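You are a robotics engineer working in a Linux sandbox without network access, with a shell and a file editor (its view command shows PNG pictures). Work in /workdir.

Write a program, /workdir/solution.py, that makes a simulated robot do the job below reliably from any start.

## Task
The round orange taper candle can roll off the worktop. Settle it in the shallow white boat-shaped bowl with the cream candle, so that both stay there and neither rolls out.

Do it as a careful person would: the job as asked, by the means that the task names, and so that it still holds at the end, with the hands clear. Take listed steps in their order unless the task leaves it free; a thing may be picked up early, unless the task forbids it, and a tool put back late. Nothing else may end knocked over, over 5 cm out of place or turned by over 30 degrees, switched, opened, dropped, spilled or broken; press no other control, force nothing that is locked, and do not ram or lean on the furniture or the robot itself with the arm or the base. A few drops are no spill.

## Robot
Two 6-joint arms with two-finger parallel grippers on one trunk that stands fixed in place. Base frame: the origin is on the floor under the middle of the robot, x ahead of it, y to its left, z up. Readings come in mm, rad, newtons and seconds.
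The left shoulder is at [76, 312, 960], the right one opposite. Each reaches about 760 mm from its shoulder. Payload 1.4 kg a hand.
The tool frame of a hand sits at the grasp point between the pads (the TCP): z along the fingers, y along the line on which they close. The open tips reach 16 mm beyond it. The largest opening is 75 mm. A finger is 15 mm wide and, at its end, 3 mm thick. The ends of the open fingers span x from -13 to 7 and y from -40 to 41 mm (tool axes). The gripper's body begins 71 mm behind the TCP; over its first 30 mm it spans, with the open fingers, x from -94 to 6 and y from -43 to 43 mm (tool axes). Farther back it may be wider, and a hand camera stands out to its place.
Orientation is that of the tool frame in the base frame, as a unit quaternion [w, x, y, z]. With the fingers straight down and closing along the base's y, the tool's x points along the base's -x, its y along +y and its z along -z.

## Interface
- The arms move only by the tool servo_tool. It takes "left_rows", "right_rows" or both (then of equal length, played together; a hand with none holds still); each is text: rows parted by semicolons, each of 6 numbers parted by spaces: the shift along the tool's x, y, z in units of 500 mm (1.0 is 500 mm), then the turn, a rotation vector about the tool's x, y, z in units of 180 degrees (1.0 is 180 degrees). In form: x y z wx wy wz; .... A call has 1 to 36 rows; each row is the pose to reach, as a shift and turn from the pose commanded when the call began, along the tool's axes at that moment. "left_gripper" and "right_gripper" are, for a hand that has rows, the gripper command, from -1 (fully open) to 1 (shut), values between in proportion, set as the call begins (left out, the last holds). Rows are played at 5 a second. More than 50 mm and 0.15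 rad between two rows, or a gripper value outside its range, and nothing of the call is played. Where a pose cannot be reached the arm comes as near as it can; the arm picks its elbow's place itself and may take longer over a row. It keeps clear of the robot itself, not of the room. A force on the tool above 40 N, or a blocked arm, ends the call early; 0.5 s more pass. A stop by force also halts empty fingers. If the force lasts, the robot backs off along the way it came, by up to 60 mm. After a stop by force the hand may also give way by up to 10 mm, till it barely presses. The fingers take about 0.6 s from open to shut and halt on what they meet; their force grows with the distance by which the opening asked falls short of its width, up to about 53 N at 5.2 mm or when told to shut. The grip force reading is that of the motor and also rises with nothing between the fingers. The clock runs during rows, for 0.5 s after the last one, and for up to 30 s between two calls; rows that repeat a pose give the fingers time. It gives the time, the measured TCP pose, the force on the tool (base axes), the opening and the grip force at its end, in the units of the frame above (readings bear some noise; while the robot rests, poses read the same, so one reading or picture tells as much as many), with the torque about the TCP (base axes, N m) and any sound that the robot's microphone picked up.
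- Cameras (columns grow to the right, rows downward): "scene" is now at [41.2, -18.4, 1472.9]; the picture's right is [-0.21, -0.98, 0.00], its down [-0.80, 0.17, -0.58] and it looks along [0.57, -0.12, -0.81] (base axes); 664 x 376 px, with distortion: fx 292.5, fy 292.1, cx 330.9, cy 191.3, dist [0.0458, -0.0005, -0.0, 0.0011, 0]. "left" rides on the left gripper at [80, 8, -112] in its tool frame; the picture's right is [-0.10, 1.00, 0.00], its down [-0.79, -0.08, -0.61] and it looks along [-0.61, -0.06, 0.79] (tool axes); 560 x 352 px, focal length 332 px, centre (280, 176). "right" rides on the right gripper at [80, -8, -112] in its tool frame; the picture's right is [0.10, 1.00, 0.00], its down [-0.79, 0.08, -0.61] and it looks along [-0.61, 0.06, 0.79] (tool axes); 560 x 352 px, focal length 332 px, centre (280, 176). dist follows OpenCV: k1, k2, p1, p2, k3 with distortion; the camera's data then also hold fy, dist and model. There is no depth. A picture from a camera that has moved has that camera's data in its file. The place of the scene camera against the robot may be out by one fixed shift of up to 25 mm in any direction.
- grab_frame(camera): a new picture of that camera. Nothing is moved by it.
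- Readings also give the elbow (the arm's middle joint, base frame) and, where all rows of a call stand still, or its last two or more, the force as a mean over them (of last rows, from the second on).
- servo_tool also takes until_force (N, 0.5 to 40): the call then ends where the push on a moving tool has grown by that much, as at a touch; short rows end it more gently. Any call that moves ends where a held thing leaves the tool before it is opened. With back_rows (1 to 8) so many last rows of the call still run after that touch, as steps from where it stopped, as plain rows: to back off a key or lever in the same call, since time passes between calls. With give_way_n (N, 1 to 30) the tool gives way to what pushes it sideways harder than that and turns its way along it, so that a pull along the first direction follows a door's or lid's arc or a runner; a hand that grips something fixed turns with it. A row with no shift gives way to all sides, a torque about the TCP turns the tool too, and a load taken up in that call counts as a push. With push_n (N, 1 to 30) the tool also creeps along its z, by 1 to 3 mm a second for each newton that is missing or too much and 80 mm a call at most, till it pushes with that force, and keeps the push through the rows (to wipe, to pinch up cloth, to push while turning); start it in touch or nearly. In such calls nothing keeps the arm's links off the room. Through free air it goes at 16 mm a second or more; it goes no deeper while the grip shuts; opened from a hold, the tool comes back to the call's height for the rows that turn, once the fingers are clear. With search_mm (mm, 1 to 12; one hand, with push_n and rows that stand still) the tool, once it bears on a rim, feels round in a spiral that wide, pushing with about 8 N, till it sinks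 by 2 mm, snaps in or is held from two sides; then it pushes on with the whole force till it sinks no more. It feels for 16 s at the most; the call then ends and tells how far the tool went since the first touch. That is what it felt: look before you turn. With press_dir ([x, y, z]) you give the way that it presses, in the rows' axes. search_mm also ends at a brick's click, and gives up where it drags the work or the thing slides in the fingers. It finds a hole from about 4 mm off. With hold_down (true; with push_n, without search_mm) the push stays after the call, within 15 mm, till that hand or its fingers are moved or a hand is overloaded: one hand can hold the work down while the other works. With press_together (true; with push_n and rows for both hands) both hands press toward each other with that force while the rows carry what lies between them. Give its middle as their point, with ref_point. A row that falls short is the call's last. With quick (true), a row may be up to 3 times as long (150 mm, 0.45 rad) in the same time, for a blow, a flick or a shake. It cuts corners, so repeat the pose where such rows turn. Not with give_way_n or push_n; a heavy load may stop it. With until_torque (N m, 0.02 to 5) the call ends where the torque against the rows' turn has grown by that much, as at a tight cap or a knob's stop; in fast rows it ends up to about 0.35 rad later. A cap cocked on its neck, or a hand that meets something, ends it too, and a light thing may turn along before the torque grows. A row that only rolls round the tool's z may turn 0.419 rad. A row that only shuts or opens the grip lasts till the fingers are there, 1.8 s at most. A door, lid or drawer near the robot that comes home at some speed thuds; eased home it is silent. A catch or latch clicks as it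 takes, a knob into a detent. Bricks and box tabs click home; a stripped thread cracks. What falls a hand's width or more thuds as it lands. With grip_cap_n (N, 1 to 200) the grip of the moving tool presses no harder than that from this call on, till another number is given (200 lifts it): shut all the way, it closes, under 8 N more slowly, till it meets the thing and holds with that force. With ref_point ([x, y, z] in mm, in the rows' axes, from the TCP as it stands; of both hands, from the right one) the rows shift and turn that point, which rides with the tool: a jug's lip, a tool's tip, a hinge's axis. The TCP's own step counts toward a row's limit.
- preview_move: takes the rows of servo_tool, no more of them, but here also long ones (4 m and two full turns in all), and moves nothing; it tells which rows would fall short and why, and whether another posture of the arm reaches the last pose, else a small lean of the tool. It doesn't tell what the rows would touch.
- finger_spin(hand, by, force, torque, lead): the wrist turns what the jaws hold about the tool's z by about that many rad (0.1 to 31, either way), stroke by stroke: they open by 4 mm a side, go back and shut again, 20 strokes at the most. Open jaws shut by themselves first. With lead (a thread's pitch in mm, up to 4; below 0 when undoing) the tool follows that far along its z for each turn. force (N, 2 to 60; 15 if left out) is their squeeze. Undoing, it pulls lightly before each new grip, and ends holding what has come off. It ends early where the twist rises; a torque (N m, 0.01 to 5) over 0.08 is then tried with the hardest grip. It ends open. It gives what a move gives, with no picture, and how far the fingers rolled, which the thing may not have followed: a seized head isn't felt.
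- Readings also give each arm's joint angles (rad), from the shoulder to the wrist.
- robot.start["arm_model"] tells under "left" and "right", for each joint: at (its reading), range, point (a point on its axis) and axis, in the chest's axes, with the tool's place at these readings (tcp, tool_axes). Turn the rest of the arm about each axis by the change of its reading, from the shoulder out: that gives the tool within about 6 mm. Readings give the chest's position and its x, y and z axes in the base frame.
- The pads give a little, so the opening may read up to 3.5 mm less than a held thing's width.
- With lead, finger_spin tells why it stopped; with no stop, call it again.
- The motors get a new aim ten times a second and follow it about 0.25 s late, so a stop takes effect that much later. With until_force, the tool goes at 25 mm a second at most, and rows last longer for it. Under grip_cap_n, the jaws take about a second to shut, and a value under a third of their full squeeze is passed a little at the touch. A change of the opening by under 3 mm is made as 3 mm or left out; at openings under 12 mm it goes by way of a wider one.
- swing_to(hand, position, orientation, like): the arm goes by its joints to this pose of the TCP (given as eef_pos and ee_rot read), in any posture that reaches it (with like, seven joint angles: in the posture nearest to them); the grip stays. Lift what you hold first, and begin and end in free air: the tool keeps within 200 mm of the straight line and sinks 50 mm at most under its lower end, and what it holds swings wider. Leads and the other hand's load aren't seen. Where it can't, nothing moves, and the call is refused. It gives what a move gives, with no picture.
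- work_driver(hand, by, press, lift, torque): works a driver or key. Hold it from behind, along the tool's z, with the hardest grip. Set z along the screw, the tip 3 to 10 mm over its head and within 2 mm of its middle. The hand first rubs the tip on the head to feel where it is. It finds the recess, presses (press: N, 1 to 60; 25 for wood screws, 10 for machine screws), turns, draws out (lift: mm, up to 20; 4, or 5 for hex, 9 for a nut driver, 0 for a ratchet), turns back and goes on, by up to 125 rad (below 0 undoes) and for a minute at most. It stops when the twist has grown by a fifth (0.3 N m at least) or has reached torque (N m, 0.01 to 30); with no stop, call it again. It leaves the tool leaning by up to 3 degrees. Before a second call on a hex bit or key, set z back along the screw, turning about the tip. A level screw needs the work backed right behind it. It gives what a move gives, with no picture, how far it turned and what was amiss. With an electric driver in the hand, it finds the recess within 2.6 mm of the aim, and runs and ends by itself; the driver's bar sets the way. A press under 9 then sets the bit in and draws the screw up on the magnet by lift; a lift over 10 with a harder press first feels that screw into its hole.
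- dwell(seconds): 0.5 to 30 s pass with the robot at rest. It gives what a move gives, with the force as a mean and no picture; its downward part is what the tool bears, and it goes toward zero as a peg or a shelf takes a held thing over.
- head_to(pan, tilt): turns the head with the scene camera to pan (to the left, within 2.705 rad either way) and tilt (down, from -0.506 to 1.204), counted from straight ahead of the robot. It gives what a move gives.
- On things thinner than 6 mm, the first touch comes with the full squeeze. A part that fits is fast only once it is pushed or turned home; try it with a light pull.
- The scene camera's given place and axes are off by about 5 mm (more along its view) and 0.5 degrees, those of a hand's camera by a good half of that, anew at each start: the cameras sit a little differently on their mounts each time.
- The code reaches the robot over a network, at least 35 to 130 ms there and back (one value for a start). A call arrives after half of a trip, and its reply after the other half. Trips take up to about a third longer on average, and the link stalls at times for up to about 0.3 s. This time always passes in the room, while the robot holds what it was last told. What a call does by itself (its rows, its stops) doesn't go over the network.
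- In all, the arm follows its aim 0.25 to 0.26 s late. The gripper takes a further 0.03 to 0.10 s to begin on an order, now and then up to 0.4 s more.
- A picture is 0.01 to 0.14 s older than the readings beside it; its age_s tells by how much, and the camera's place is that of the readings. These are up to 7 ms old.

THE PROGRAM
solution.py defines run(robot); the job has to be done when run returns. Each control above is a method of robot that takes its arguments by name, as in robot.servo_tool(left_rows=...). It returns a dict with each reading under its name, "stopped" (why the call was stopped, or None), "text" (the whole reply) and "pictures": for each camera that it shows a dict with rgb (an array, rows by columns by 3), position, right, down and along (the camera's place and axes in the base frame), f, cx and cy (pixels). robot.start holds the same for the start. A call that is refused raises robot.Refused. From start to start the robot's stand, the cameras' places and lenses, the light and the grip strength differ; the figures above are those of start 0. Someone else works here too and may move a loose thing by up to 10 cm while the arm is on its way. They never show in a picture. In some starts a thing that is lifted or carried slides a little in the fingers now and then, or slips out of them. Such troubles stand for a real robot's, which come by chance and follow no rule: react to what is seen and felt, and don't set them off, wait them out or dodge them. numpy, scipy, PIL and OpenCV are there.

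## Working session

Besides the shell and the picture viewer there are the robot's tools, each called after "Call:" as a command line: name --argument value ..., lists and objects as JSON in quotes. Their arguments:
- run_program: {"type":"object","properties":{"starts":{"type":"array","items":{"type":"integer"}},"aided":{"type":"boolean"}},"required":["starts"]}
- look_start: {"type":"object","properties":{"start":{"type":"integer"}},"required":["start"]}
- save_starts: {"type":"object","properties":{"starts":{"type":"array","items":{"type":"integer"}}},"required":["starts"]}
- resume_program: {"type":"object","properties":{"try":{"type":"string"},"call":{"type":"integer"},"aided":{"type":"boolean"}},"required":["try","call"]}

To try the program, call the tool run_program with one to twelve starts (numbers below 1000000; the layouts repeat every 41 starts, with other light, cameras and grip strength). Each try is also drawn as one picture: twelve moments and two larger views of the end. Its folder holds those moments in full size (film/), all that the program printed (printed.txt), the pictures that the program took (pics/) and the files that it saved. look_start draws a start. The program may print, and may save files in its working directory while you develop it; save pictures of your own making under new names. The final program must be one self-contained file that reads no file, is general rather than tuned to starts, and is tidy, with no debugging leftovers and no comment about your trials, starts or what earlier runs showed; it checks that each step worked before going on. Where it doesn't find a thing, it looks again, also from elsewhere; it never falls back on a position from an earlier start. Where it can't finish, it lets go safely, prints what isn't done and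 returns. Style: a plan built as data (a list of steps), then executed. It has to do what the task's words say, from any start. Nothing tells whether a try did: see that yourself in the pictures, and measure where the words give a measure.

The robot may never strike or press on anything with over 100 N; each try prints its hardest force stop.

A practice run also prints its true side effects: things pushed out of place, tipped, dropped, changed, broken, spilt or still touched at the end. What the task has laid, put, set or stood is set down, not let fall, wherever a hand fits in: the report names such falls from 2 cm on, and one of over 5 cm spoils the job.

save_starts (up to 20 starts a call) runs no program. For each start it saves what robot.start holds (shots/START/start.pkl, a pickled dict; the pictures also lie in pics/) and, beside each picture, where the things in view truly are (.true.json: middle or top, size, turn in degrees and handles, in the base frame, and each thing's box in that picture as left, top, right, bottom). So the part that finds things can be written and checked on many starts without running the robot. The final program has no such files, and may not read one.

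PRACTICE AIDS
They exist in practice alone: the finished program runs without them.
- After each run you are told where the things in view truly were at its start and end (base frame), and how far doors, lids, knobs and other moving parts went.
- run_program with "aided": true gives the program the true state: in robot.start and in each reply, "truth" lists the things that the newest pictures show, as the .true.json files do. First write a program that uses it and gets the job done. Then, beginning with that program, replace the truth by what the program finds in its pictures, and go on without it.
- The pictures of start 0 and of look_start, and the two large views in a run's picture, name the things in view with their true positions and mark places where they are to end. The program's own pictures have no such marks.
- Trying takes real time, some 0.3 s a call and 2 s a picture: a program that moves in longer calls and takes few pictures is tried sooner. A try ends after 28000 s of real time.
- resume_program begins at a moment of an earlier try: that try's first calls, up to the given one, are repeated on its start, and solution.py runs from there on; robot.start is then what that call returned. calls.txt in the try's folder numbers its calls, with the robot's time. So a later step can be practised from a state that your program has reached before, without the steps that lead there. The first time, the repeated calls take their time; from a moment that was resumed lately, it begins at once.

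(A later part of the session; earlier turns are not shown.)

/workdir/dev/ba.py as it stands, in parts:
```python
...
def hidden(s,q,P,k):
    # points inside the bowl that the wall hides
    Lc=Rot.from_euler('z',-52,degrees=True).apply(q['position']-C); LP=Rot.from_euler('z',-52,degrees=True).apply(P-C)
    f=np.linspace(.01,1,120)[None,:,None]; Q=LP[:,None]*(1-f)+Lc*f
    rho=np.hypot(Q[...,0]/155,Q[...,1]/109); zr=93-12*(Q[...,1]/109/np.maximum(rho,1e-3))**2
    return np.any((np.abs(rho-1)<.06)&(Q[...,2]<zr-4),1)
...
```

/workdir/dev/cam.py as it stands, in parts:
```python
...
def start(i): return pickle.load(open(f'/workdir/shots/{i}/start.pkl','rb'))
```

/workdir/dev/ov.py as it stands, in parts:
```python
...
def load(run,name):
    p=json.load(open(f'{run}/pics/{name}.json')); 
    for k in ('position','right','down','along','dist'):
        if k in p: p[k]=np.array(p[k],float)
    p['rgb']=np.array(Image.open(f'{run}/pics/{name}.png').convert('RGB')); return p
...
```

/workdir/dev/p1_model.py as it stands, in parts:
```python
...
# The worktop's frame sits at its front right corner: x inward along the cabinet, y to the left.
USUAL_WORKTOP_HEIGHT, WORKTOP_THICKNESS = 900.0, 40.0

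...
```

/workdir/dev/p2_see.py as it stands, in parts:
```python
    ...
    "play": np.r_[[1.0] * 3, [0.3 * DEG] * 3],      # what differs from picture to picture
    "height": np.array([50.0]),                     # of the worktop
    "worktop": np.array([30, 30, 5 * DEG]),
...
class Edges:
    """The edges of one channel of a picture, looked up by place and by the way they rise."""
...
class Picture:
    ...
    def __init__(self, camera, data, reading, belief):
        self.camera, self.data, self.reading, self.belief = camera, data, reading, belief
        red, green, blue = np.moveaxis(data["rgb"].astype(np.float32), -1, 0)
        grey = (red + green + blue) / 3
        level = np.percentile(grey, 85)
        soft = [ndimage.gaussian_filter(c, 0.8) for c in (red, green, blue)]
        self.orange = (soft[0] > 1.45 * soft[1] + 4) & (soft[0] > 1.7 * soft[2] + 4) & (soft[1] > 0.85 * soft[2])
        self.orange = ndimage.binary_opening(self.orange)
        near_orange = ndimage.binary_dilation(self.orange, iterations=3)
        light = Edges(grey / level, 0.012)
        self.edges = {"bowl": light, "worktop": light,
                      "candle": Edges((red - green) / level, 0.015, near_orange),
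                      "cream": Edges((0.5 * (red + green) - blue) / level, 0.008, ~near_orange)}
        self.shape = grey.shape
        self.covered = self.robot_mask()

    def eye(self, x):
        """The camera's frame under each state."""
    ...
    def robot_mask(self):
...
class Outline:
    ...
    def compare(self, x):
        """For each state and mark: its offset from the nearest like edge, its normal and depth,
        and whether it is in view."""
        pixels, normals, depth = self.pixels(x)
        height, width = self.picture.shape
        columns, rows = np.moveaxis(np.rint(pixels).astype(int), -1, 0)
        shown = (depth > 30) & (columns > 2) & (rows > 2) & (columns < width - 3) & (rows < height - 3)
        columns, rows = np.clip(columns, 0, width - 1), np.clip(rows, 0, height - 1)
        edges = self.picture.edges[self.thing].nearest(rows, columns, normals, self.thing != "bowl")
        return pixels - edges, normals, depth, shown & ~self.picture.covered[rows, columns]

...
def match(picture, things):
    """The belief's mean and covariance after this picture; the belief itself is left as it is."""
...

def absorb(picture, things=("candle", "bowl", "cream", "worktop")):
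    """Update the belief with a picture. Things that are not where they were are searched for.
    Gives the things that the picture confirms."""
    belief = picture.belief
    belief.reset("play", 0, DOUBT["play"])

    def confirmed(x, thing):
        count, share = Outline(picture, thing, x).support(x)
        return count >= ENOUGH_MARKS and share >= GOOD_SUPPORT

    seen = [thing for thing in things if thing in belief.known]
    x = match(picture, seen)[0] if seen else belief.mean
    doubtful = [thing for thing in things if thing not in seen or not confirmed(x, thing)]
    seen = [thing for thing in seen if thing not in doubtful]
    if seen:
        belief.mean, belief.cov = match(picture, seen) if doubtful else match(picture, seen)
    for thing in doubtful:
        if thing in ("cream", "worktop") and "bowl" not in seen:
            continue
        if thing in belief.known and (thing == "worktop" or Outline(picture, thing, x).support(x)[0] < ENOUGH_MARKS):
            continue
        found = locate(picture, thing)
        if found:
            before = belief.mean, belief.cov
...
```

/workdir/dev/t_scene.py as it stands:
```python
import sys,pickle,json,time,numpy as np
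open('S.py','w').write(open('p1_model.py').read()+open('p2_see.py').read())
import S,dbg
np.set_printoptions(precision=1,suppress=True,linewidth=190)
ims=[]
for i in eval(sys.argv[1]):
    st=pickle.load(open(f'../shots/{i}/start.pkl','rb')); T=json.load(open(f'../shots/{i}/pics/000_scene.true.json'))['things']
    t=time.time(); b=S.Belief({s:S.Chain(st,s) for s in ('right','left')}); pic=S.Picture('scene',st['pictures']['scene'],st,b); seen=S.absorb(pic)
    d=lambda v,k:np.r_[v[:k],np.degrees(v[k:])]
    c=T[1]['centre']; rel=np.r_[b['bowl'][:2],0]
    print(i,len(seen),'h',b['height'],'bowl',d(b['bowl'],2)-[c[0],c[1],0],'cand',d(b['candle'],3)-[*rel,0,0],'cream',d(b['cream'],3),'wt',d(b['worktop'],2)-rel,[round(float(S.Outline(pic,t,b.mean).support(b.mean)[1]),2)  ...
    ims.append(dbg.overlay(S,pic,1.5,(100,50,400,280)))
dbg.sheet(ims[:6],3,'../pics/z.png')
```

```bash
cd /workdir; cat solution.py; cat dev/feas2.py; cat shots/0/pics/000_scene.true.json
```

```text
import numpy as np, pickle
from scipy.spatial.transform import Rotation as Rot
from scipy.optimize import least_squares
def rotm(ax,a):
    x,y,z=ax; K=np.array([[0,-z,y],[z,0,-x],[-y,x,0]])
    return np.eye(3)+np.sin(a)*K+(1-np.cos(a))*K@K
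class Arm:
    def __init__(s,start,side):
        m=start['arm_model'][side]; use=[0,1,3,4,5,6]; s.use=use
        s.at=np.array(m['at'])[use]; s.rng=np.array(m['range'])[use]
        s.pt=np.array(m['point'])[use]+start['chest position']; s.ax=np.array(m['axis'])[use]
        s.ax/=np.linalg.norm(s.ax,axis=1)[:,None]
        s.tcp=np.array(m['tcp'])+start['chest position']; s.R0=Rot.from_matrix(np.array(m['tool_axes']).T).as_matrix()
    def fk(s,q,full=False):
        R=np.eye(3); t=np.zeros(3); pts=[];axs=[]
        for i in range(6):
            pts.append(R@s.pt[i]+t); axs.append(R@s.ax[i])
            Q=rotm(s.ax[i],q[i]-s.at[i]); t=t+R@(s.pt[i]-Q@s.pt[i]); R=R@Q
        p=R@s.tcp+t; R=R@s.R0
        return (p,R,np.array(pts),np.array(axs)) if full else (p,R)
    def ik(s,p,R,q0=None,it=40,margin=0.0):
        q=np.array([0.2,0.7,1.0,0.8,1.57,0]) if q0 is None else np.array(q0,float)
        for _ in range(it):
            pp,RR,pts,axs=s.fk(q,True)
            e=np.r_[p-pp,200*Rot.from_matrix(R@RR.T).as_rotvec()]
            if np.abs(e).max()<0.05: break
            J=np.c_[np.cross(axs,pp-pts),200*axs].T
            dq=np.linalg.solve(J.T@J+25*np.eye(6),J.T@e)
            dq*=min(1,0.4/np.abs(dq).max())
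            q=np.clip(q+dq,s.rng[:,0]+margin,s.rng[:,1]-margin)
        return q,np.linalg.norm(e)
def toolR(az,pitch,roll=0,elev=0):
    # candle axis azimuth az (pointing away from the robot), tool pitched forward by pitch, rolled about candle axis
    R0=np.diag([-1.,1,-1])
    return Rot.from_euler('z',az,degrees=True).as_matrix()@Rot.from_euler('y',elev,degrees=True).as_matrix()@Rot.from_euler('x',roll,degrees=True).as_matrix()@Rot.from_euler('y',-pitch,degrees=True).as_matrix()@R0

V={'right': [[0.816, 0.332, 0.623, 1.43, 2.064, -1.821], [0.774, 0.097, 0.994, 1.433, 2.183, -1.165], [0.598, 0.164, 1.03, 1.135, 1.865, -1.678], [0.855, 0.272, 1.267, 0.975, 2.28, -1.81], [0.985, 0.156, 1.235, 1.413, 2.384, -0.772], [0.997, 0.129, 1.366, 1.262, 2.388, 0.003], [1.037, 0.101, 1.331, 1.115, 2.243, 1.506], [0.857, 0.023, 1.304, 1.047, 2.067, 1.801], [0.664, -0.173, 1.185, 1.388, 1.813, 1.613], [0.527, -0.008, 0.962, 1.233, 1.803, 1.881], [0.489, 0.289, 0.979, 1.114, 1.784, 1.833], [0.808, 0.479, 0.724, 1.275, 2.16, 1.678], [1.038, 0.598, 0.614, 1.371, 2.355, 1.563], [0.337, 0.626, 0.474, 1.428, 1.45, 0.759], [0.408, 0.551, 0.652, 1.337, 1.714, -0.412], [0.46, 0.627, 0.505, 1.454, 1.704, -1.54], [0.291, 0.17, 1.16, 1.074, 1.261, 0.374], [0.513, -0.26, 1.774, 0.533, 1.682, 1.443], [0.898, -0.197, 2.059, 0.355, 2.268, 1.418], [0.964, -0.132, 1.982, 0.595, 2.239, 0.554], [0.83, -0.381, 1.988, 0.86, 2.109, -0.074], [0.684, -0.321, 1.73, 0.746, 2.238, -0.726]], 'left': [[0.672, -0.075, 1.078, 1.049, 1.646, -1.601], [0.599, 0.363, 0.924, 1.18, 1.56, -1.673], [0.133, 0.302, 0.838, 1.338, 0.943, -1.662], [-0.002, 0.031, 1.313, 1.204, 0.968, -0.061], [0.529, 0.28, 1.115, 0.905, 1.604, -0.109], [0.409, -0.28, 1.705, 0.768, 1.16, 1.643], [0.376, -0.196, 2.124, 0.376, 0.937, -0.661], [-0.218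, -0.316, 2.193, 0.21, 0.761, -0.859], [0.125, 0.041, 1.96, 0.228, 0.731, -1.303], [0.849, -0.359, 2.123, 0.454, 2.003, 0.523]]}
def run(robot):
    st={'r':robot.start}; log=[]
    arms={s:Arm(robot.start,s) for s in V}
    def pose(s):
        r=st['r']; w,x,y,z=r[s+'_ee_rot']; return np.array(r[s+'_eef_pos']),Rot.from_quat([x,y,z,w]).as_matrix()
    def joints(s): return np.array(st['r'][s+'_joint angles'])[[0,1,3,4,5,6]]
    def goq(s,q,**kw):
        q0=joints(s); p0,R0=pose(s); A=arms[s]; q=np.array(q)
        n=int(min(33,max(2,np.ceil((np.abs(q-q0)@[3,3,3,1.2,1,1])/0.2))))
        rows=[]
        for k in list(range(1,n+1))+[n,n]:
            p,R=A.fk(q0+(q-q0)*k/n); p=p+[0,0,0]
            rows.append(np.r_[R0.T@(p-p0)/500,Rot.from_matrix(R0.T@R).as_rotvec()/np.pi])
        st['r']=r=robot.servo_tool(**{s+'_rows':'; '.join(' '.join('%.5f'%v for v in row) for row in rows)},**kw)
        print(s,np.round(joints(s)-q,2),r['stopped'],np.round(A.fk(joints(s))[0]-pose(s)[0],1))
    def snap(cam):
        r=robot.grab_frame(camera=cam); log.append((cam,r['pictures'][cam],{k:v for k,v in st['r'].items() if k!='pictures'}))
    home={s:joints(s) for s in V}
    safe={'right':[.45,0,1.25,1.1,1.6,0],'left':[0,-.2,1.5,1.1,1.5,0]}
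    for s in V:
        goq(s,safe[s])
        for j,q in enumerate(V[s]):
            if s=='right' and j in (13,16,18): goq(s,safe[s])
            goq(s,q); snap(s)
        goq(s,safe[s])
        if s=='right':
            goq(s,[.3,-.1,1.2,1.4,1.6,0])
            for g in (-1,-.5,0,.5,1):
                st['r']=robot.servo_tool(right_rows='0 0 0 0 0 0;'*5+'0 0 0 0 0 0',right_gripper=g); print(g,st['r']['right_finger_gap'],st['r']['right_finger_force']); snap(s)
            goq(s,home[s])
    pickle.dump(log,open('log.pkl','wb'))
from feas import *
from scipy.ndimage import distance_transform_edt, map_coordinates
import os
O=np.array([-230,-180,-10.])
if os.path.exists('grid.npy'): G=np.load('grid.npy')
else:
    g=np.stack(np.meshgrid(np.arange(0,461,4.),np.arange(0,361,4.),np.arange(0,181,4.),indexing='ij'),-1)+O
    G=tree.query(g,distance_upper_bound=60)[0].clip(0,60); np.save('grid.npy',G)
def dbowl(P): return map_coordinates(G,np.moveaxis((P-O)/4,-1,0),order=1,cval=60)
A=BArm(st,'right'); lo=A.rng[:,0]+.08; hi=A.rng[:,1]-.08; lo[2]=.6
RZ=Rot.from_euler('z',52.5,degrees=True).as_matrix(); Hs=hand(28); sa=np.linspace(5,236,24); ra=np.interp(sa,SS,RR)
def Rs(az,el,ro,th): return (Rot.from_euler('ZYX',np.c_[az,el,ro],degrees=True)*Rot.from_euler('y',-th[:,None],degrees=True)).as_matrix()@np.diag([-1.,1,-1])
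def ev(X,B,pick,flip=1):
    u,v,z,az,el,off,th,ro=X.T; d=Rot.from_euler('ZY',np.c_[az,el],degrees=True).apply([1,0,0]); c=X[:,:3]
    Cn=c[:,None]+flip*(120-sa)[None,:,None]*d[:,None]
    gap=np.minimum((dbowl(Cn)-ra-3).min(1),(dcream(Cn)-ra).min(1))
    gap=np.minimum(gap,(1-np.hypot(Cn[...,0]/150,Cn[...,1]/103).max(1))*100)
    R=Rs(az,el,ro,th); p=c+off[:,None]*d-5*R[:,:,2]; P=p[:,None]+np.einsum('nij,kj->nki',R,Hs[:,:3]); Pw=P@RZ.T
    up=np.min([(dbowl(P+[0,0,k])-Hs[:,3]).min(1) for k in (0,15,30)],0)
    upc=np.min([(dcream(P+[0,0,k])-Hs[:,3]).min(1) for k in (0,15,30)],0)
    own=(np.linalg.norm(P[:,None,-8]-Cn,axis=2)-21-ra).min(1)
    q,e=A.bik(p@RZ.T+[*B,920],RZ@R,lo,hi)
    if pick:
        z0=np.zeros(len(X)); Rp=Rs(z0,z0,z0+8,th); e=e+A.bik(np.c_[B[0]-160+off,z0+B[1]+257,z0+935],Rp,lo,hi)[1]
    cl=np.c_[up,upc,(Pw[...,1]+170-Hs[:,3]).min(1),own+5,(np.hypot(Pw[...,0]-125,Pw[...,1]-191)-85-Hs[:,3]).min(1)]
    return cl.min(1)-3*np.maximum(0,2-gap)-2*e,cl,q,gap
def opt(B,pick,zmax,lo_,hi_,flip=1,seed=0):
    rng=np.random.default_rng(seed); L=np.array(lo_,float); U=np.array(hi_,float); U[2]=zmax
    X=rng.uniform(L,U,(1500,8))
    for k in range(22):
        s=ev(X,B,pick,flip)[0]; E=X[np.argsort(-s)[:25]]
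        X=np.r_[E,np.clip(E[rng.integers(0,25,300)]+.6*(E[rng.integers(0,25,300)]-E[rng.integers(0,25,300)])+rng.normal(size=(300,8))*(U-L)*.06*.85**k,L,U)]
    s,cl,q,gap=ev(E[:1],B,pick,flip); return s[0].round(1),E[0],cl[0],q[0]
if __name__=='__main__':
    for B in ((635,-208),(685,-158)):
        for pick in (1,0):
            for name,l,h in [('near',[-30,-50,40,-40,-15,-95,0,-60],[30,20,60,5,20,-10,60,20]),('far',[-30,-50,40,-5,-15,-20,0,-70],[30,20,60,60,20,90,60,20]),('back',[-30,-50,40,170,-15,-90,-30,-20],[30,20,60,240,20,90,40,70])]:
                if name=='back' and pick: continue
                print(B,pick,name,*opt(B,pick,60,l,h),flush=True)
{"time_s": 0.0, "things": [{"name": "taper candle", "centre": [425.0, 149.0, 929.0], "size": [20.0, 20.0, 240.0], "yaw": -90.0, "tilt": 92, "foot_top_z": [912.0, 946.0], "box": [214, 162, 225, 267]}, {"name": "boat-shaped fruit bowl", "centre": [585.0, -108.0, 967.0], "size": [312.0, 218.0, 93.0], "yaw": -128.0, "tilt": 0, "foot_top_z": [920.0, 1013.0], "box": [259, 82, 387, 162]}, {"name": "taper candle", "centre": [534.0, -130.0, 986.0], "size": [20.0, 20.0, 240.0], "yaw": -85.0, "tilt": 66, "foot_top_z": [924.0, 1048.0], "box": [311, 119, 369, 152]}]}
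```

View /workdir/start0/pics/000_scene.png

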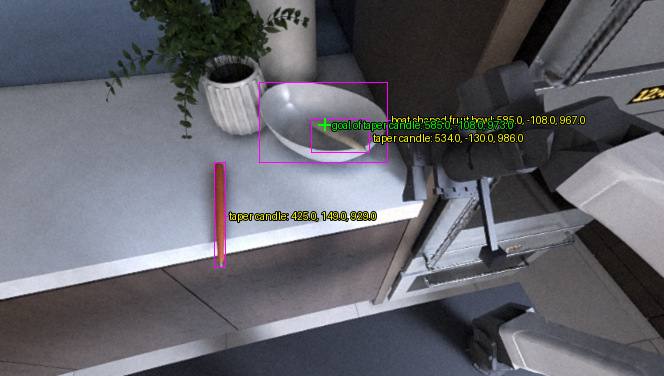

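```bash
cd /workdir/dev; ls ../runs/004_start0 ../runs/004_start0/film; python -c "
import pickle,json,numpy as np
for i in range(40):
    st=pickle.load(open(f'../shots/{i}/start.pkl','rb')); T=json.load(open(f'../shots/{i}/pics/000_scene.true.json'))['things']
    print(i,[t['centre'] for t in T], np.round(st['right_eef_pos']),np.round(st['left_eef_pos']),st['head pan, tilt'],round(st['pictures']['scene']['f']))
print(st.keys()); print(st['arm_model']['right'])
"
```

```text
../runs/004_start0:
calls.txt
film
film.png
log.pkl
pics
printed.txt
solution.py

../runs/004_start0/film:
00_0s.png
01_13s.png
02_33s.png
03_45s.png
04_60s.png
05_74s.png
06_97s.png
07_111s.png
08_128s.png
09_149s.png
10_184s.png
11_204s.png
0 [[425.0, 149.0, 929.0], [585.0, -108.0, 967.0], [534.0, -130.0, 986.0]] [ 297. -246. 1030.] [ 236.  463. 1034.] [-0.208, 0.951] 292
1 [[475.0, 49.0, 929.0], [635.0, -208.0, 967.0], [584.0, -230.0, 986.0]] [ 307. -298.  884.] [308. 301. 885.] [-0.194, 0.845] 295
2 [[525.0, 49.0, 929.0], [685.0, -208.0, 967.0], [634.0, -230.0, 986.0]] [ 307. -298.  883.] [302. 300. 889.] [-0.421, 0.911] 276
3 [[425.0, 149.0, 929.0], [585.0, -108.0, 967.0], [534.0, -130.0, 986.0], [355.0, -631.0, 823.0]] [ 300. -246. 1034.] [ 237.  463. 1034.] [-0.283, 0.941] 309
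4 [[475.0, 49.0, 929.0], [635.0, -208.0, 967.0], [584.0, -230.0, 986.0], [405.0, -731.0, 823.0]] [ 305. -302.  884.] [306. 302. 885.] [-0.154, 0.885] 298
5 [[475.0, 99.0, 929.0], [635.0, -158.0, 967.0], [584.0, -180.0, 986.0], [405.0, -681.0, 823.0]] [ 307. -298.  884.] [307. 300. 885.] [-0.309, 0.937] 263
6 [[425.0, 149.0, 929.0], [585.0, -108.0, 967.0], [534.0, -130.0, 986.0], [355.0, -631.0, 823.0]] [ 300. -246. 1035.] [ 306.  301. 1029.] [0.133, 0.815] 251
7 [[475.0, 49.0, 929.0], [635.0, -208.0, 967.0], [584.0, -230.0, 986.0], [405.0, -731.0, 823.0]] [ 306. -303.  884.] [306. 302. 886.] [-0.225, 0.805] 302
8 [[475.0, 99.0, 929.0], [635.0, -158.0, 967.0], [584.0, -180.0, 986.0], [405.0, -681.0, 823.0]] [ 303. -300.  884.] [307. 302. 885.] [-0.445, 0.846] 307
9 [[425.0, 149.0, 929.0], [585.0, -108.0, 967.0], [534.0, -130.0, 986.0], [355.0, -631.0, 823.0], [679.0, 129.0, 1096.0]] [ 300. -246. 1034.] [ 306.  300. 1033.] [0.061, 0.852] 225
10 [[475.0, 49.0, 929.0], [635.0, -208.0, 967.0], [584.0, -230.0, 986.0], [405.0, -731.0, 823.0]] [ 305. -300.  884.] [307. 300. 885.] [-0.41, 0.894] 267
11 [[525.0, 99.0, 929.0], [685.0, -158.0, 967.0], [634.0, -180.0, 986.0], [455.0, -681.0, 823.0]] [ 305. -299.  884.] [307. 300. 884.] [-0.227, 0.918] 242
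12 [[425.0, 149.0, 929.0], [585.0, -108.0, 967.0], [534.0, -130.0, 986.0], [355.0, -631.0, 823.0]] [ 300. -246. 1034.] [ 235.  460. 1035.] [-0.04, 0.801] 303
13 [[475.0, 49.0, 929.0], [635.0, -208.0, 967.0], [584.0, -230.0, 986.0], [405.0, -731.0, 823.0]] [ 306. -300.  884.] [307. 302. 885.] [-0.232, 0.721] 264
14 [[475.0, 99.0, 929.0], [635.0, -158.0, 967.0], [584.0, -180.0, 986.0], [405.0, -681.0, 823.0]] [ 305. -298.  884.] [306. 300. 885.] [-0.414, 0.923] 249
15 [[475.0, 49.0, 929.0], [635.0, -208.0, 967.0], [584.0, -230.0, 986.0], [405.0, -731.0, 823.0]] [ 308. -301.  885.] [309. 302. 885.] [-0.096, 0.906] 225
16 [[475.0, 99.0, 929.0], [635.0, -158.0, 967.0], [584.0, -180.0, 986.0], [405.0, -681.0, 823.0]] [ 306. -299.  884.] [307. 299. 885.] [-0.283, 0.796] 226
17 [[475.0, 49.0, 929.0], [635.0, -208.0, 967.0], [584.0, -230.0, 986.0], [405.0, -731.0, 823.0]] [ 307. -298.  884.] [307. 300. 885.] [-0.529, 0.895] 292
18 [[525.0, 49.0, 929.0], [685.0, -208.0, 967.0], [634.0, -230.0, 986.0]] [ 306. -302.  884.] [306. 298. 885.] [-0.106, 0.677] 223
19 [[475.0, 49.0, 929.0], [635.0, -208.0, 967.0], [584.0, -230.0, 986.0], [405.0, -731.0, 823.0]] [ 307. -300.  885.] [308. 298. 885.] [-0.508, 0.829] 296
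20 [[475.0, 99.0, 929.0], [635.0, -158.0, 967.0], [584.0, -180.0, 986.0], [405.0, -681.0, 823.0]] [ 308. -300.  885.] [307. 298. 886.] [-0.463, 0.78] 299
21 [[475.0, 49.0, 929.0], [635.0, -208.0, 967.0], [584.0, -230.0, 986.0], [405.0, -731.0, 823.0]] [ 305. -302.  884.] [306. 298. 884.] [-0.48, 0.93] 289
22 [[475.0, 99.0, 929.0], [635.0, -158.0, 967.0], [584.0, -180.0, 986.0], [405.0, -681.0, 823.0]] [ 306. -300.  884.] [306. 298. 885.] [-0.295, 0.768] 291
23 [[475.0, 99.0, 929.0], [635.0, -158.0, 967.0], [584.0, -180.0, 986.0], [405.0, -681.0, 823.0]] [ 306. -299.  884.] [307. 300. 885.] [0.047, 0.958] 294
24 [[525.0, 49.0, 929.0], [685.0, -208.0, 967.0], [634.0, -230.0, 986.0]] [ 307. -303.  884.] [306. 298. 885.] [-0.101, 0.923] 239
25 [[475.0, 99.0, 929.0], [635.0, -158.0, 967.0], [584.0, -180.0, 986.0], [405.0, -681.0, 823.0]] [ 306. -302.  884.] [306. 300. 884.] [-0.389, 0.979] 258
26 [[475.0, 99.0, 929.0], [635.0, -158.0, 967.0], [584.0, -180.0, 986.0], [405.0, -681.0, 823.0]] [ 306. -298.  884.] [306. 300. 885.] [-0.407, 0.908] 282
27 [[525.0, 99.0, 929.0], [685.0, -158.0, 967.0], [634.0, -180.0, 986.0], [455.0, -681.0, 823.0]] [ 308. -302.  885.] [394. 299. 892.] [0.003, 0.874] 307
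28 [[525.0, 99.0, 929.0], [685.0, -158.0, 967.0], [634.0, -180.0, 986.0], [455.0, -681.0, 823.0]] [ 306. -302.  884.] [306. 299. 885.] [-0.129, 0.892] 289
29 [[475.0, 99.0, 929.0], [635.0, -158.0, 967.0], [584.0, -180.0, 986.0], [405.0, -681.0, 823.0]] [ 306. -300.  884.] [307. 300. 885.] [0.096, 0.824] 224
30 [[525.0, 49.0, 929.0], [685.0, -208.0, 967.0], [634.0, -230.0, 986.0]] [ 307. -302.  884.] [306. 300. 885.] [-0.607, 0.988] 233
31 [[525.0, 99.0, 929.0], [685.0, -158.0, 967.0], [634.0, -180.0, 986.0], [455.0, -681.0, 823.0]] [ 304. -302.  884.] [306. 297. 884.] [-0.447, 0.857] 224
32 [[525.0, 49.0, 929.0], [685.0, -208.0, 967.0], [634.0, -230.0, 986.0]] [ 305. -300.  884.] [308. 300. 885.] [-0.443, 0.787] 226
33 [[525.0, 99.0, 929.0], [685.0, -158.0, 967.0], [634.0, -180.0, 986.0], [455.0, -681.0, 823.0]] [ 308. -300.  885.] [306. 301. 886.] [-0.209, 0.817] 254
34 [[475.0, 99.0, 929.0], [635.0, -158.0, 967.0], [584.0, -180.0, 986.0], [405.0, -681.0, 823.0]] [ 307. -299.  885.] [306. 300. 885.] [-0.173, 0.845] 234
35 [[475.0, 99.0, 929.0], [635.0, -158.0, 967.0], [584.0, -180.0, 986.0], [405.0, -681.0, 823.0]] [ 307. -303.  884.] [306. 300. 885.] [-0.41, 1.014] 228
36 [[525.0, 49.0, 929.0], [685.0, -208.0, 967.0], [634.0, -230.0, 986.0]] [ 307. -302.  885.] [398. 300. 896.] [-0.068, 0.698] 258
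37 [[475.0, 99.0, 929.0], [635.0, -158.0, 967.0], [584.0, -180.0, 986.0], [405.0, -681.0, 823.0]] [ 306. -300.  885.] [305. 302. 885.] [-0.14, 0.735] 310
38 [[475.0, 99.0, 929.0], [635.0, -158.0, 967.0], [584.0, -180.0, 986.0], [405.0, -681.0, 823.0]] [ 307. -299.  884.] [304. 298. 887.] [-0.159, 0.904] 240
39 [[525.0, 99.0, 929.0], [685.0, -158.0, 967.0], [634.0, -180.0, 986.0], [455.0, -681.0, 823.0]] [ 306. -303.  884.] [307. 300. 885.] [-0.126, 0.74] 294
dict_keys(['stopped', 'text', 't', 'left_eef_pos', 'left_ee_rot', 'left_wrist_force', 'left_ft_torque', 'left_finger_gap', 'left_finger_force', 'left_joint angles', 'left_elbow', 'right_eef_pos', 'right_ee_rot', 'right_wrist_force', 'right_ft_torque', 'right_finger_gap', 'right_finger_force', 'right_joint angles', 'right_elbow', 'chest position', 'chest axes', 'head pan, tilt', 'pictures', 'arm_model'])
{'at': [-0.00506, 0.1391, 0.0, 2.06472, 0.93445, 1.57673, -0.00436], 'range': [[-2.58309, 3.01942], [-1.53589, 2.05949], [0.0, 0.0], [0.03491, 3.05433], [-1.53589, 1.53589], [0.03491, 3.10669], [-2.05949, 2.05949]], 'point': [[60.0, -300.0, -40.9], [80.0, -300.1, 0.0], [80.0, -300.1, 0.0], [116.6, -300.3, 261.5], [349.6, -301.5, 164.9], [389.4, -301.7, 91.0], [350.0, -301.7, 55.6]], 'axis': [[0.0, 0.0, 1.0], [0.0051, 1.0, 0.0], [0.0, 0.0, 0.0], [0.0051, 1.0, 0.0], [0.0051, 1.0, 0.0], [-1.0, 0.0051, -0.0033], [0.0033, -0.006, -1.0]], 'slides': [False, False, False, False, False, False, False], 'tcp': [306.4, -302.5, -75.6], 'tool_axes': [[-1.0, 0.0007, -0.0033], [0.0007, 1.0, -0.006], [0.0033, -0.006, -1.0]]}
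```

```bash
cd /workdir/dev; python - <<'E'
s=open('p2_see.py').read()
s=s.replace('''        near_orange = ndimage.binary_dilation(self.orange, iterations=3)
        light = Edges(grey / level, 0.012)
        self.edges = {"bowl": light, "worktop": light,
                      "candle": Edges((red - green) / level, 0.015, near_orange),
                      "cream": Edges((0.5 * (red + green) - blue) / level, 0.008, ~near_orange)}
''','''        near_orange = ndimage.binary_dilation(self.orange, iterations=3)
        leafy = ndimage.binary_opening((soft[1] > 1.08 * soft[0] + 1) & (soft[1] > 1.2 * soft[2] + 1))
        plain = ~near_orange & ~ndimage.binary_dilation(leafy, iterations=3)
        light = Edges(grey / level, 0.012, plain)
        self.edges = {"bowl": light, "worktop": light,
                      "candle": Edges((red - green) / level, 0.015, near_orange),
                      "cream": Edges((0.5 * (red + green) - blue) / level, 0.008, plain)}
''')
s=s.replace('''        self.covered = self.robot_mask()
''','''        self.covered = self.robot_mask()
        self.hidden = {thing: self.covered | (near_orange & (thing != "candle")) for thing in self.edges}
''')
s=s.replace('shown & ~self.picture.covered[rows, columns]','shown & ~self.picture.hidden[self.thing][rows, columns]')
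s=s.replace('"height": np.array([50.0]),','"height": np.array([30.0]),')
s=s.replace('''        belief.mean, belief.cov = match(picture, seen) if doubtful else match(picture, seen)''','''        belief.mean, belief.cov = match(picture, seen)''')
s=s.replace('things=("candle", "bowl", "cream", "worktop")','things=("bowl", "candle", "cream", "worktop")')
open('p2_see.py','w').write(s)
s=open('p1_model.py').read()
s=s.replace('900.0, 40.0','910.0, 60.0')
open('p1_model.py','w').write(s)
E
python t_scene.py "[18]+list(range(18))+list(range(19,40))"
```

```text
18 4 h [931.2] bowl [-2.8 -8.8 52.3] cand [-165.   255.2    8.6 -179.6   -1.4] cream [-49.9  31.2  64.6 144.9  24.6] wt [-236.7 -173.4   -0.2] [0.86, 0.97, 1.0, 0.92] 2.4
0 3 h [926.4] bowl [104.5 172.2  14.8] cand [-261.7   82.     8.6 -178.8   -1.5] cream [0. 0. 0. 0. 0.] wt [-333.8 -355.1    0.2] [1.0, 0.55, 0.0, 0.87] 2.5
1 4 h [881.4] bowl [ -6.   -9.7 104.9] cand [-110.9  293.9    8.6  180.5   -1.5] cream [-19.2  24.   73.3 104.4  14.4] wt [-210.1 -189.    -0.1] [0.97, 0.61, 0.81, 0.94] 2.6
2 4 h [930.5] bowl [-3.  15.9 52.1] cand [-163.9  252.7    8.6  181.    -1.4] cream [-50.8  29.3  63.7 145.7  24.5] wt [-234.6 -174.9    0.1] [1.0, 1.0, 1.0, 0.94] 2.8
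3 4 h [928.3] bowl [ 2.8 13.2 51.4] cand [-161.8  251.4    8.6  180.8   -1.4] cream [-50.9  28.   63.6 145.8  24.4] wt [-233.7 -175.1   -0.2] [1.0, 0.99, 0.98, 0.95] 2.9
4 4 h [927.9] bowl [ 6.3 -6.2 52. ] cand [-161.5  253.3    8.6 -179.4   -1.4] cream [-51.   29.7  64.4 145.1  24.5] wt [-234.7 -173.4   -0.3] [1.0, 0.97, 0.98, 0.97] 2.8
5 4 h [924.9] bowl [14.3 -1.  52.9] cand [-165.5  252.     8.6 -178.9   -1.4] cream [-51.1  30.5  64.5 145.   24.6] wt [-234.2 -177.1    0.4] [1.0, 0.94, 0.98, 0.95] 3.2
6 4 h [931.] bowl [11.9 10.3 50.8] cand [-160.   255.1    8.6  180.4   -1.4] cream [-51.4  29.2  64.1 146.6  24.3] wt [-236.1 -171.8   -0.6] [1.0, 0.95, 1.0, 0.95] 3.1
7 4 h [890.5] bowl [-18.3 -20.  102.1] cand [-115.1  287.9    8.6 -179.3   -1.5] cream [-23.1  24.9  71.8 107.3  14.8] wt [-209.3 -189.     0. ] [0.95, 0.59, 0.84, 0.9] 3.1
8 4 h [928.2] bowl [13.5 -4.5 51.8] cand [-162.8  252.6    8.6 -179.3   -1.4] cream [-50.9  29.1  63.6 145.7  24.4] wt [-235.  -175.    -0.2] [0.98, 0.94, 1.0, 0.97] 2.9
9 4 h [941.] bowl [14.9 -0.4 50. ] cand [-158.5  250.7    8.6  180.6   -1.4] cream [-52.5  27.8  64.1 146.8  23.9] wt [-233.1 -171.6   -0.7] [1.0, 0.91, 1.0, 0.98] 3.2
10 4 h [927.7] bowl [-13.7   1.9  52.1] cand [-162.4  251.1    8.6 -179.1   -1.4] cream [-52.   29.5  63.5 145.8  23.8] wt [-233.3 -174.    -0.1] [0.98, 0.95, 0.98, 1.0] 3.1
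11 4 h [920.3] bowl [ 0.8 12.  52. ] cand [-162.9  256.8    8.6 -179.8   -1.4] cream [-50.7  31.2  64.4 145.1  24.7] wt [-238.5 -173.2   -0.5] [0.98, 0.96, 0.98, 0.96] 2.9
12 4 h [927.8] bowl [10.4 24.2 52.6] cand [-165.   250.6    8.6 -178.7   -1.4] cream [-51.3  30.   64.7 145.1  24.6] wt [-233.2 -175.9    0.3] [0.98, 0.97, 1.0, 1.0] 3.1
13 4 h [930.7] bowl [ 4.5 13.  52.6] cand [-162.3  252.4    8.6  180.4   -1.4] cream [-49.4  29.3  63.5 144.8  24.2] wt [-235.6 -172.7   -0.5] [0.98, 0.95, 0.98, 0.91] 2.9
14 4 h [887.9] bowl [-25.8 -24.8 111.9] cand [-110.7  289.5    8.6  181.1   -1.4] cream [107.4  87.4 103.2  52.2  47. ] wt [-203.2 -186.1    0.3] [0.95, 0.69, 0.82, 0.97] 2.8
15 4 h [936.1] bowl [10.7 -0.4 53.1] cand [-167.3  249.9    8.6  181.6   -1.4] cream [-50.6  30.4  64.7 144.3  24.8] wt [-232.3 -175.3    0.6] [0.97, 0.95, 0.98, 0.91] 3.0
16 4 h [929.1] bowl [ 3.1  9.6 52.2] cand [-161.7  253.5    8.6  180.3   -1.4] cream [-51.4  30.4  64.4 144.4  24.6] wt [-235.9 -171.7   -0.5] [0.98, 0.94, 0.98, 0.95] 2.9
17 4 h [931.9] bowl [15.1  4.5 50.4] cand [-161.1  253.5    8.6  180.7   -1.4] cream [-50.6  28.4  63.7 146.6  24.4] wt [-234.5 -172.    -0.3] [1.0, 0.97, 1.0, 0.88] 3.0
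19 4 h [927.7] bowl [-17.1  -4.4  52.2] cand [-162.5  253.5    8.6 -179.3   -1.4] cream [-49.3  29.8  63.9 145.2  24.9] wt [-234.8 -172.5   -0.2] [1.0, 0.95, 1.0, 1.0] 2.8
20 4 h [928.5] bowl [ 5.5 20.1 53.4] cand [-165.7  253.3    8.6  180.8   -1.4] cream [-51.1  30.5  64.1 144.6  24.8] wt [-236.1 -175.9    0.1] [1.0, 0.96, 1.0, 0.98] 2.6
21 4 h [931.7] bowl [13.4  4.5 51.8] cand [-161.5  253.1    8.6  180.5   -1.4] cream [-48.9  28.6  63.6 145.3  24.5] wt [-234.5 -173.4   -0.3] [1.0, 0.96, 1.0, 0.88] 2.6
22 4 h [874.9] bowl [  3.9 -17.7 107.6] cand [-121.1  297.2    8.6 -178.9   -1.5] cream [-14.8  27.1  72.8 101.3  13.9] wt [-213.7 -191.2    0.7] [0.94, 0.72, 0.78, 0.89] 2.5
23 4 h [878.1] bowl [-11.7 -16.2 109.9] cand [-116.2  299.5    8.6 -178.7   -1.4] cream [-14.4  25.3  73.5 101.6  14. ] wt [-211.9 -186.9    0.5] [0.94, 0.79, 0.8, 0.95] 2.5
24 4 h [931.2] bowl [ -5.1 -13.7  53.4] cand [-166.9  251.5    8.6 -178.9   -1.4] cream [-49.4  31.1  64.5 143.8  24.9] wt [-233.8 -176.2    0.3] [0.91, 0.94, 1.0, 0.94] 2.5
25 4 h [929.5] bowl [-4.8 17.1 52.6] cand [-163.3  252.9    8.6 -179.1   -1.4] cream [-50.7  28.7  63.6 145.5  24.7] wt [-234.  -175.2    0.1] [1.0, 0.96, 1.0, 0.97] 2.6
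26 4 h [925.9] bowl [-4.5 11.  52. ] cand [-160.9  254.1    8.6 -179.6   -1.4] cream [-51.3  28.9  63.5 145.5  24.5] wt [-236.8 -171.9   -0.6] [1.0, 0.95, 1.0, 1.0] 2.6
27 4 h [925.3] bowl [ 9.2 23.  52.2] cand [-164.3  252.7    8.6  180.8   -1.4] cream [-51.2  29.5  63.6 145.4  24.4] wt [-235.3 -175.9    0. ] [1.0, 0.96, 1.0, 0.96] 2.8
28 4 h [933.6] bowl [ 8.  10.3 51. ] cand [-162.4  252.8    8.6  180.9   -1.4] cream [-52.1  29.3  63.7 146.8  23.9] wt [-235.4 -173.2   -0.2] [1.0, 0.96, 0.98, 0.94] 2.9
29 4 h [926.8] bowl [ 8.1 16.6 53. ] cand [-166.   251.     8.6 -179.1   -1.4] cream [-49.6  29.4  63.6 144.7  24.6] wt [-233.2 -177.2    0.2] [0.98, 0.95, 1.0, 0.98] 2.8
30 4 h [931.6] bowl [16.7 -6.1 52.1] cand [-164.6  253.7    8.6 -179.3   -1.4] cream [-50.1  30.8  64.6 145.3  24.7] wt [-235.6 -174.2   -0. ] [0.97, 0.97, 0.98, 0.92] 2.9
31 4 h [935.] bowl [ 7.2  6.9 52.2] cand [-163.7  253.9    8.6 -179.6   -1.4] cream [-51.2  30.   63.4 145.1  24.5] wt [-237.4 -174.1   -0.4] [0.94, 0.97, 0.98, 0.96] 2.7
32 4 h [925.5] bowl [18.1 -3.1 52.5] cand [-164.2  253.3    8.6 -179.4   -1.4] cream [-50.6  31.   64.6 145.1  24.7] wt [-236.1 -173.7   -0.2] [0.92, 0.94, 0.98, 0.92] 2.5
33 4 h [930.3] bowl [ 1.4 14.6 52.3] cand [-163.6  250.3    8.6  180.8   -1.4] cream [-51.8  31.1  64.8 144.9  24.7] wt [-234.  -175.1   -0.1] [0.98, 0.94, 0.98, 0.98] 2.6
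34 4 h [932.5] bowl [ 6.6 -6.2 52.8] cand [-163.2  251.8    8.6 -179.2   -1.4] cream [-51.   30.8  64.5 144.4  24.7] wt [-235.3 -174.9   -0.2] [0.97, 0.94, 0.98, 0.97] 2.7
35 4 h [932.] bowl [-9.8 17.9 52.2] cand [-163.8  252.3    8.6  181.1   -1.4] cream [-51.4  30.   64.1 145.3  24.6] wt [-234.5 -174.7    0.1] [0.98, 0.97, 1.0, 0.98] 2.7
36 4 h [929.8] bowl [-6.2 13.  52.5] cand [-164.8  252.3    8.6  181.1   -1.4] cream [-51.3  30.   64.5 145.2  24.3] wt [-233.8 -175.9    0.2] [1.0, 0.97, 0.98, 0.92] 2.8
37 4 h [930.6] bowl [  6.5 -13.7  52.1] cand [-161.5  252.     8.6 -179.5   -1.4] cream [-51.1  28.8  63.6 145.1  24.5] wt [-234.7 -174.6   -0.3] [1.0, 0.94, 1.0, 0.97] 2.7
38 4 h [892.2] bowl [-13.  -31.6 111.3] cand [-113.   293.9    8.6  180.9   -1.5] cream [  0.4 -30.6  64.8 -44.8  17.5] wt [-207.6 -183.1    0. ] [0.98, 0.72, 0.62, 0.91] 2.7
39 4 h [924.8] bowl [ 2.2 16.  54.4] cand [-166.9  253.2    8.6 -179.    -1.4] cream [-53.   33.   65.6 143.7  25. ] wt [-235.5 -179.4    0.4] [1.0, 0.95, 0.97, 0.98] 2.7
```

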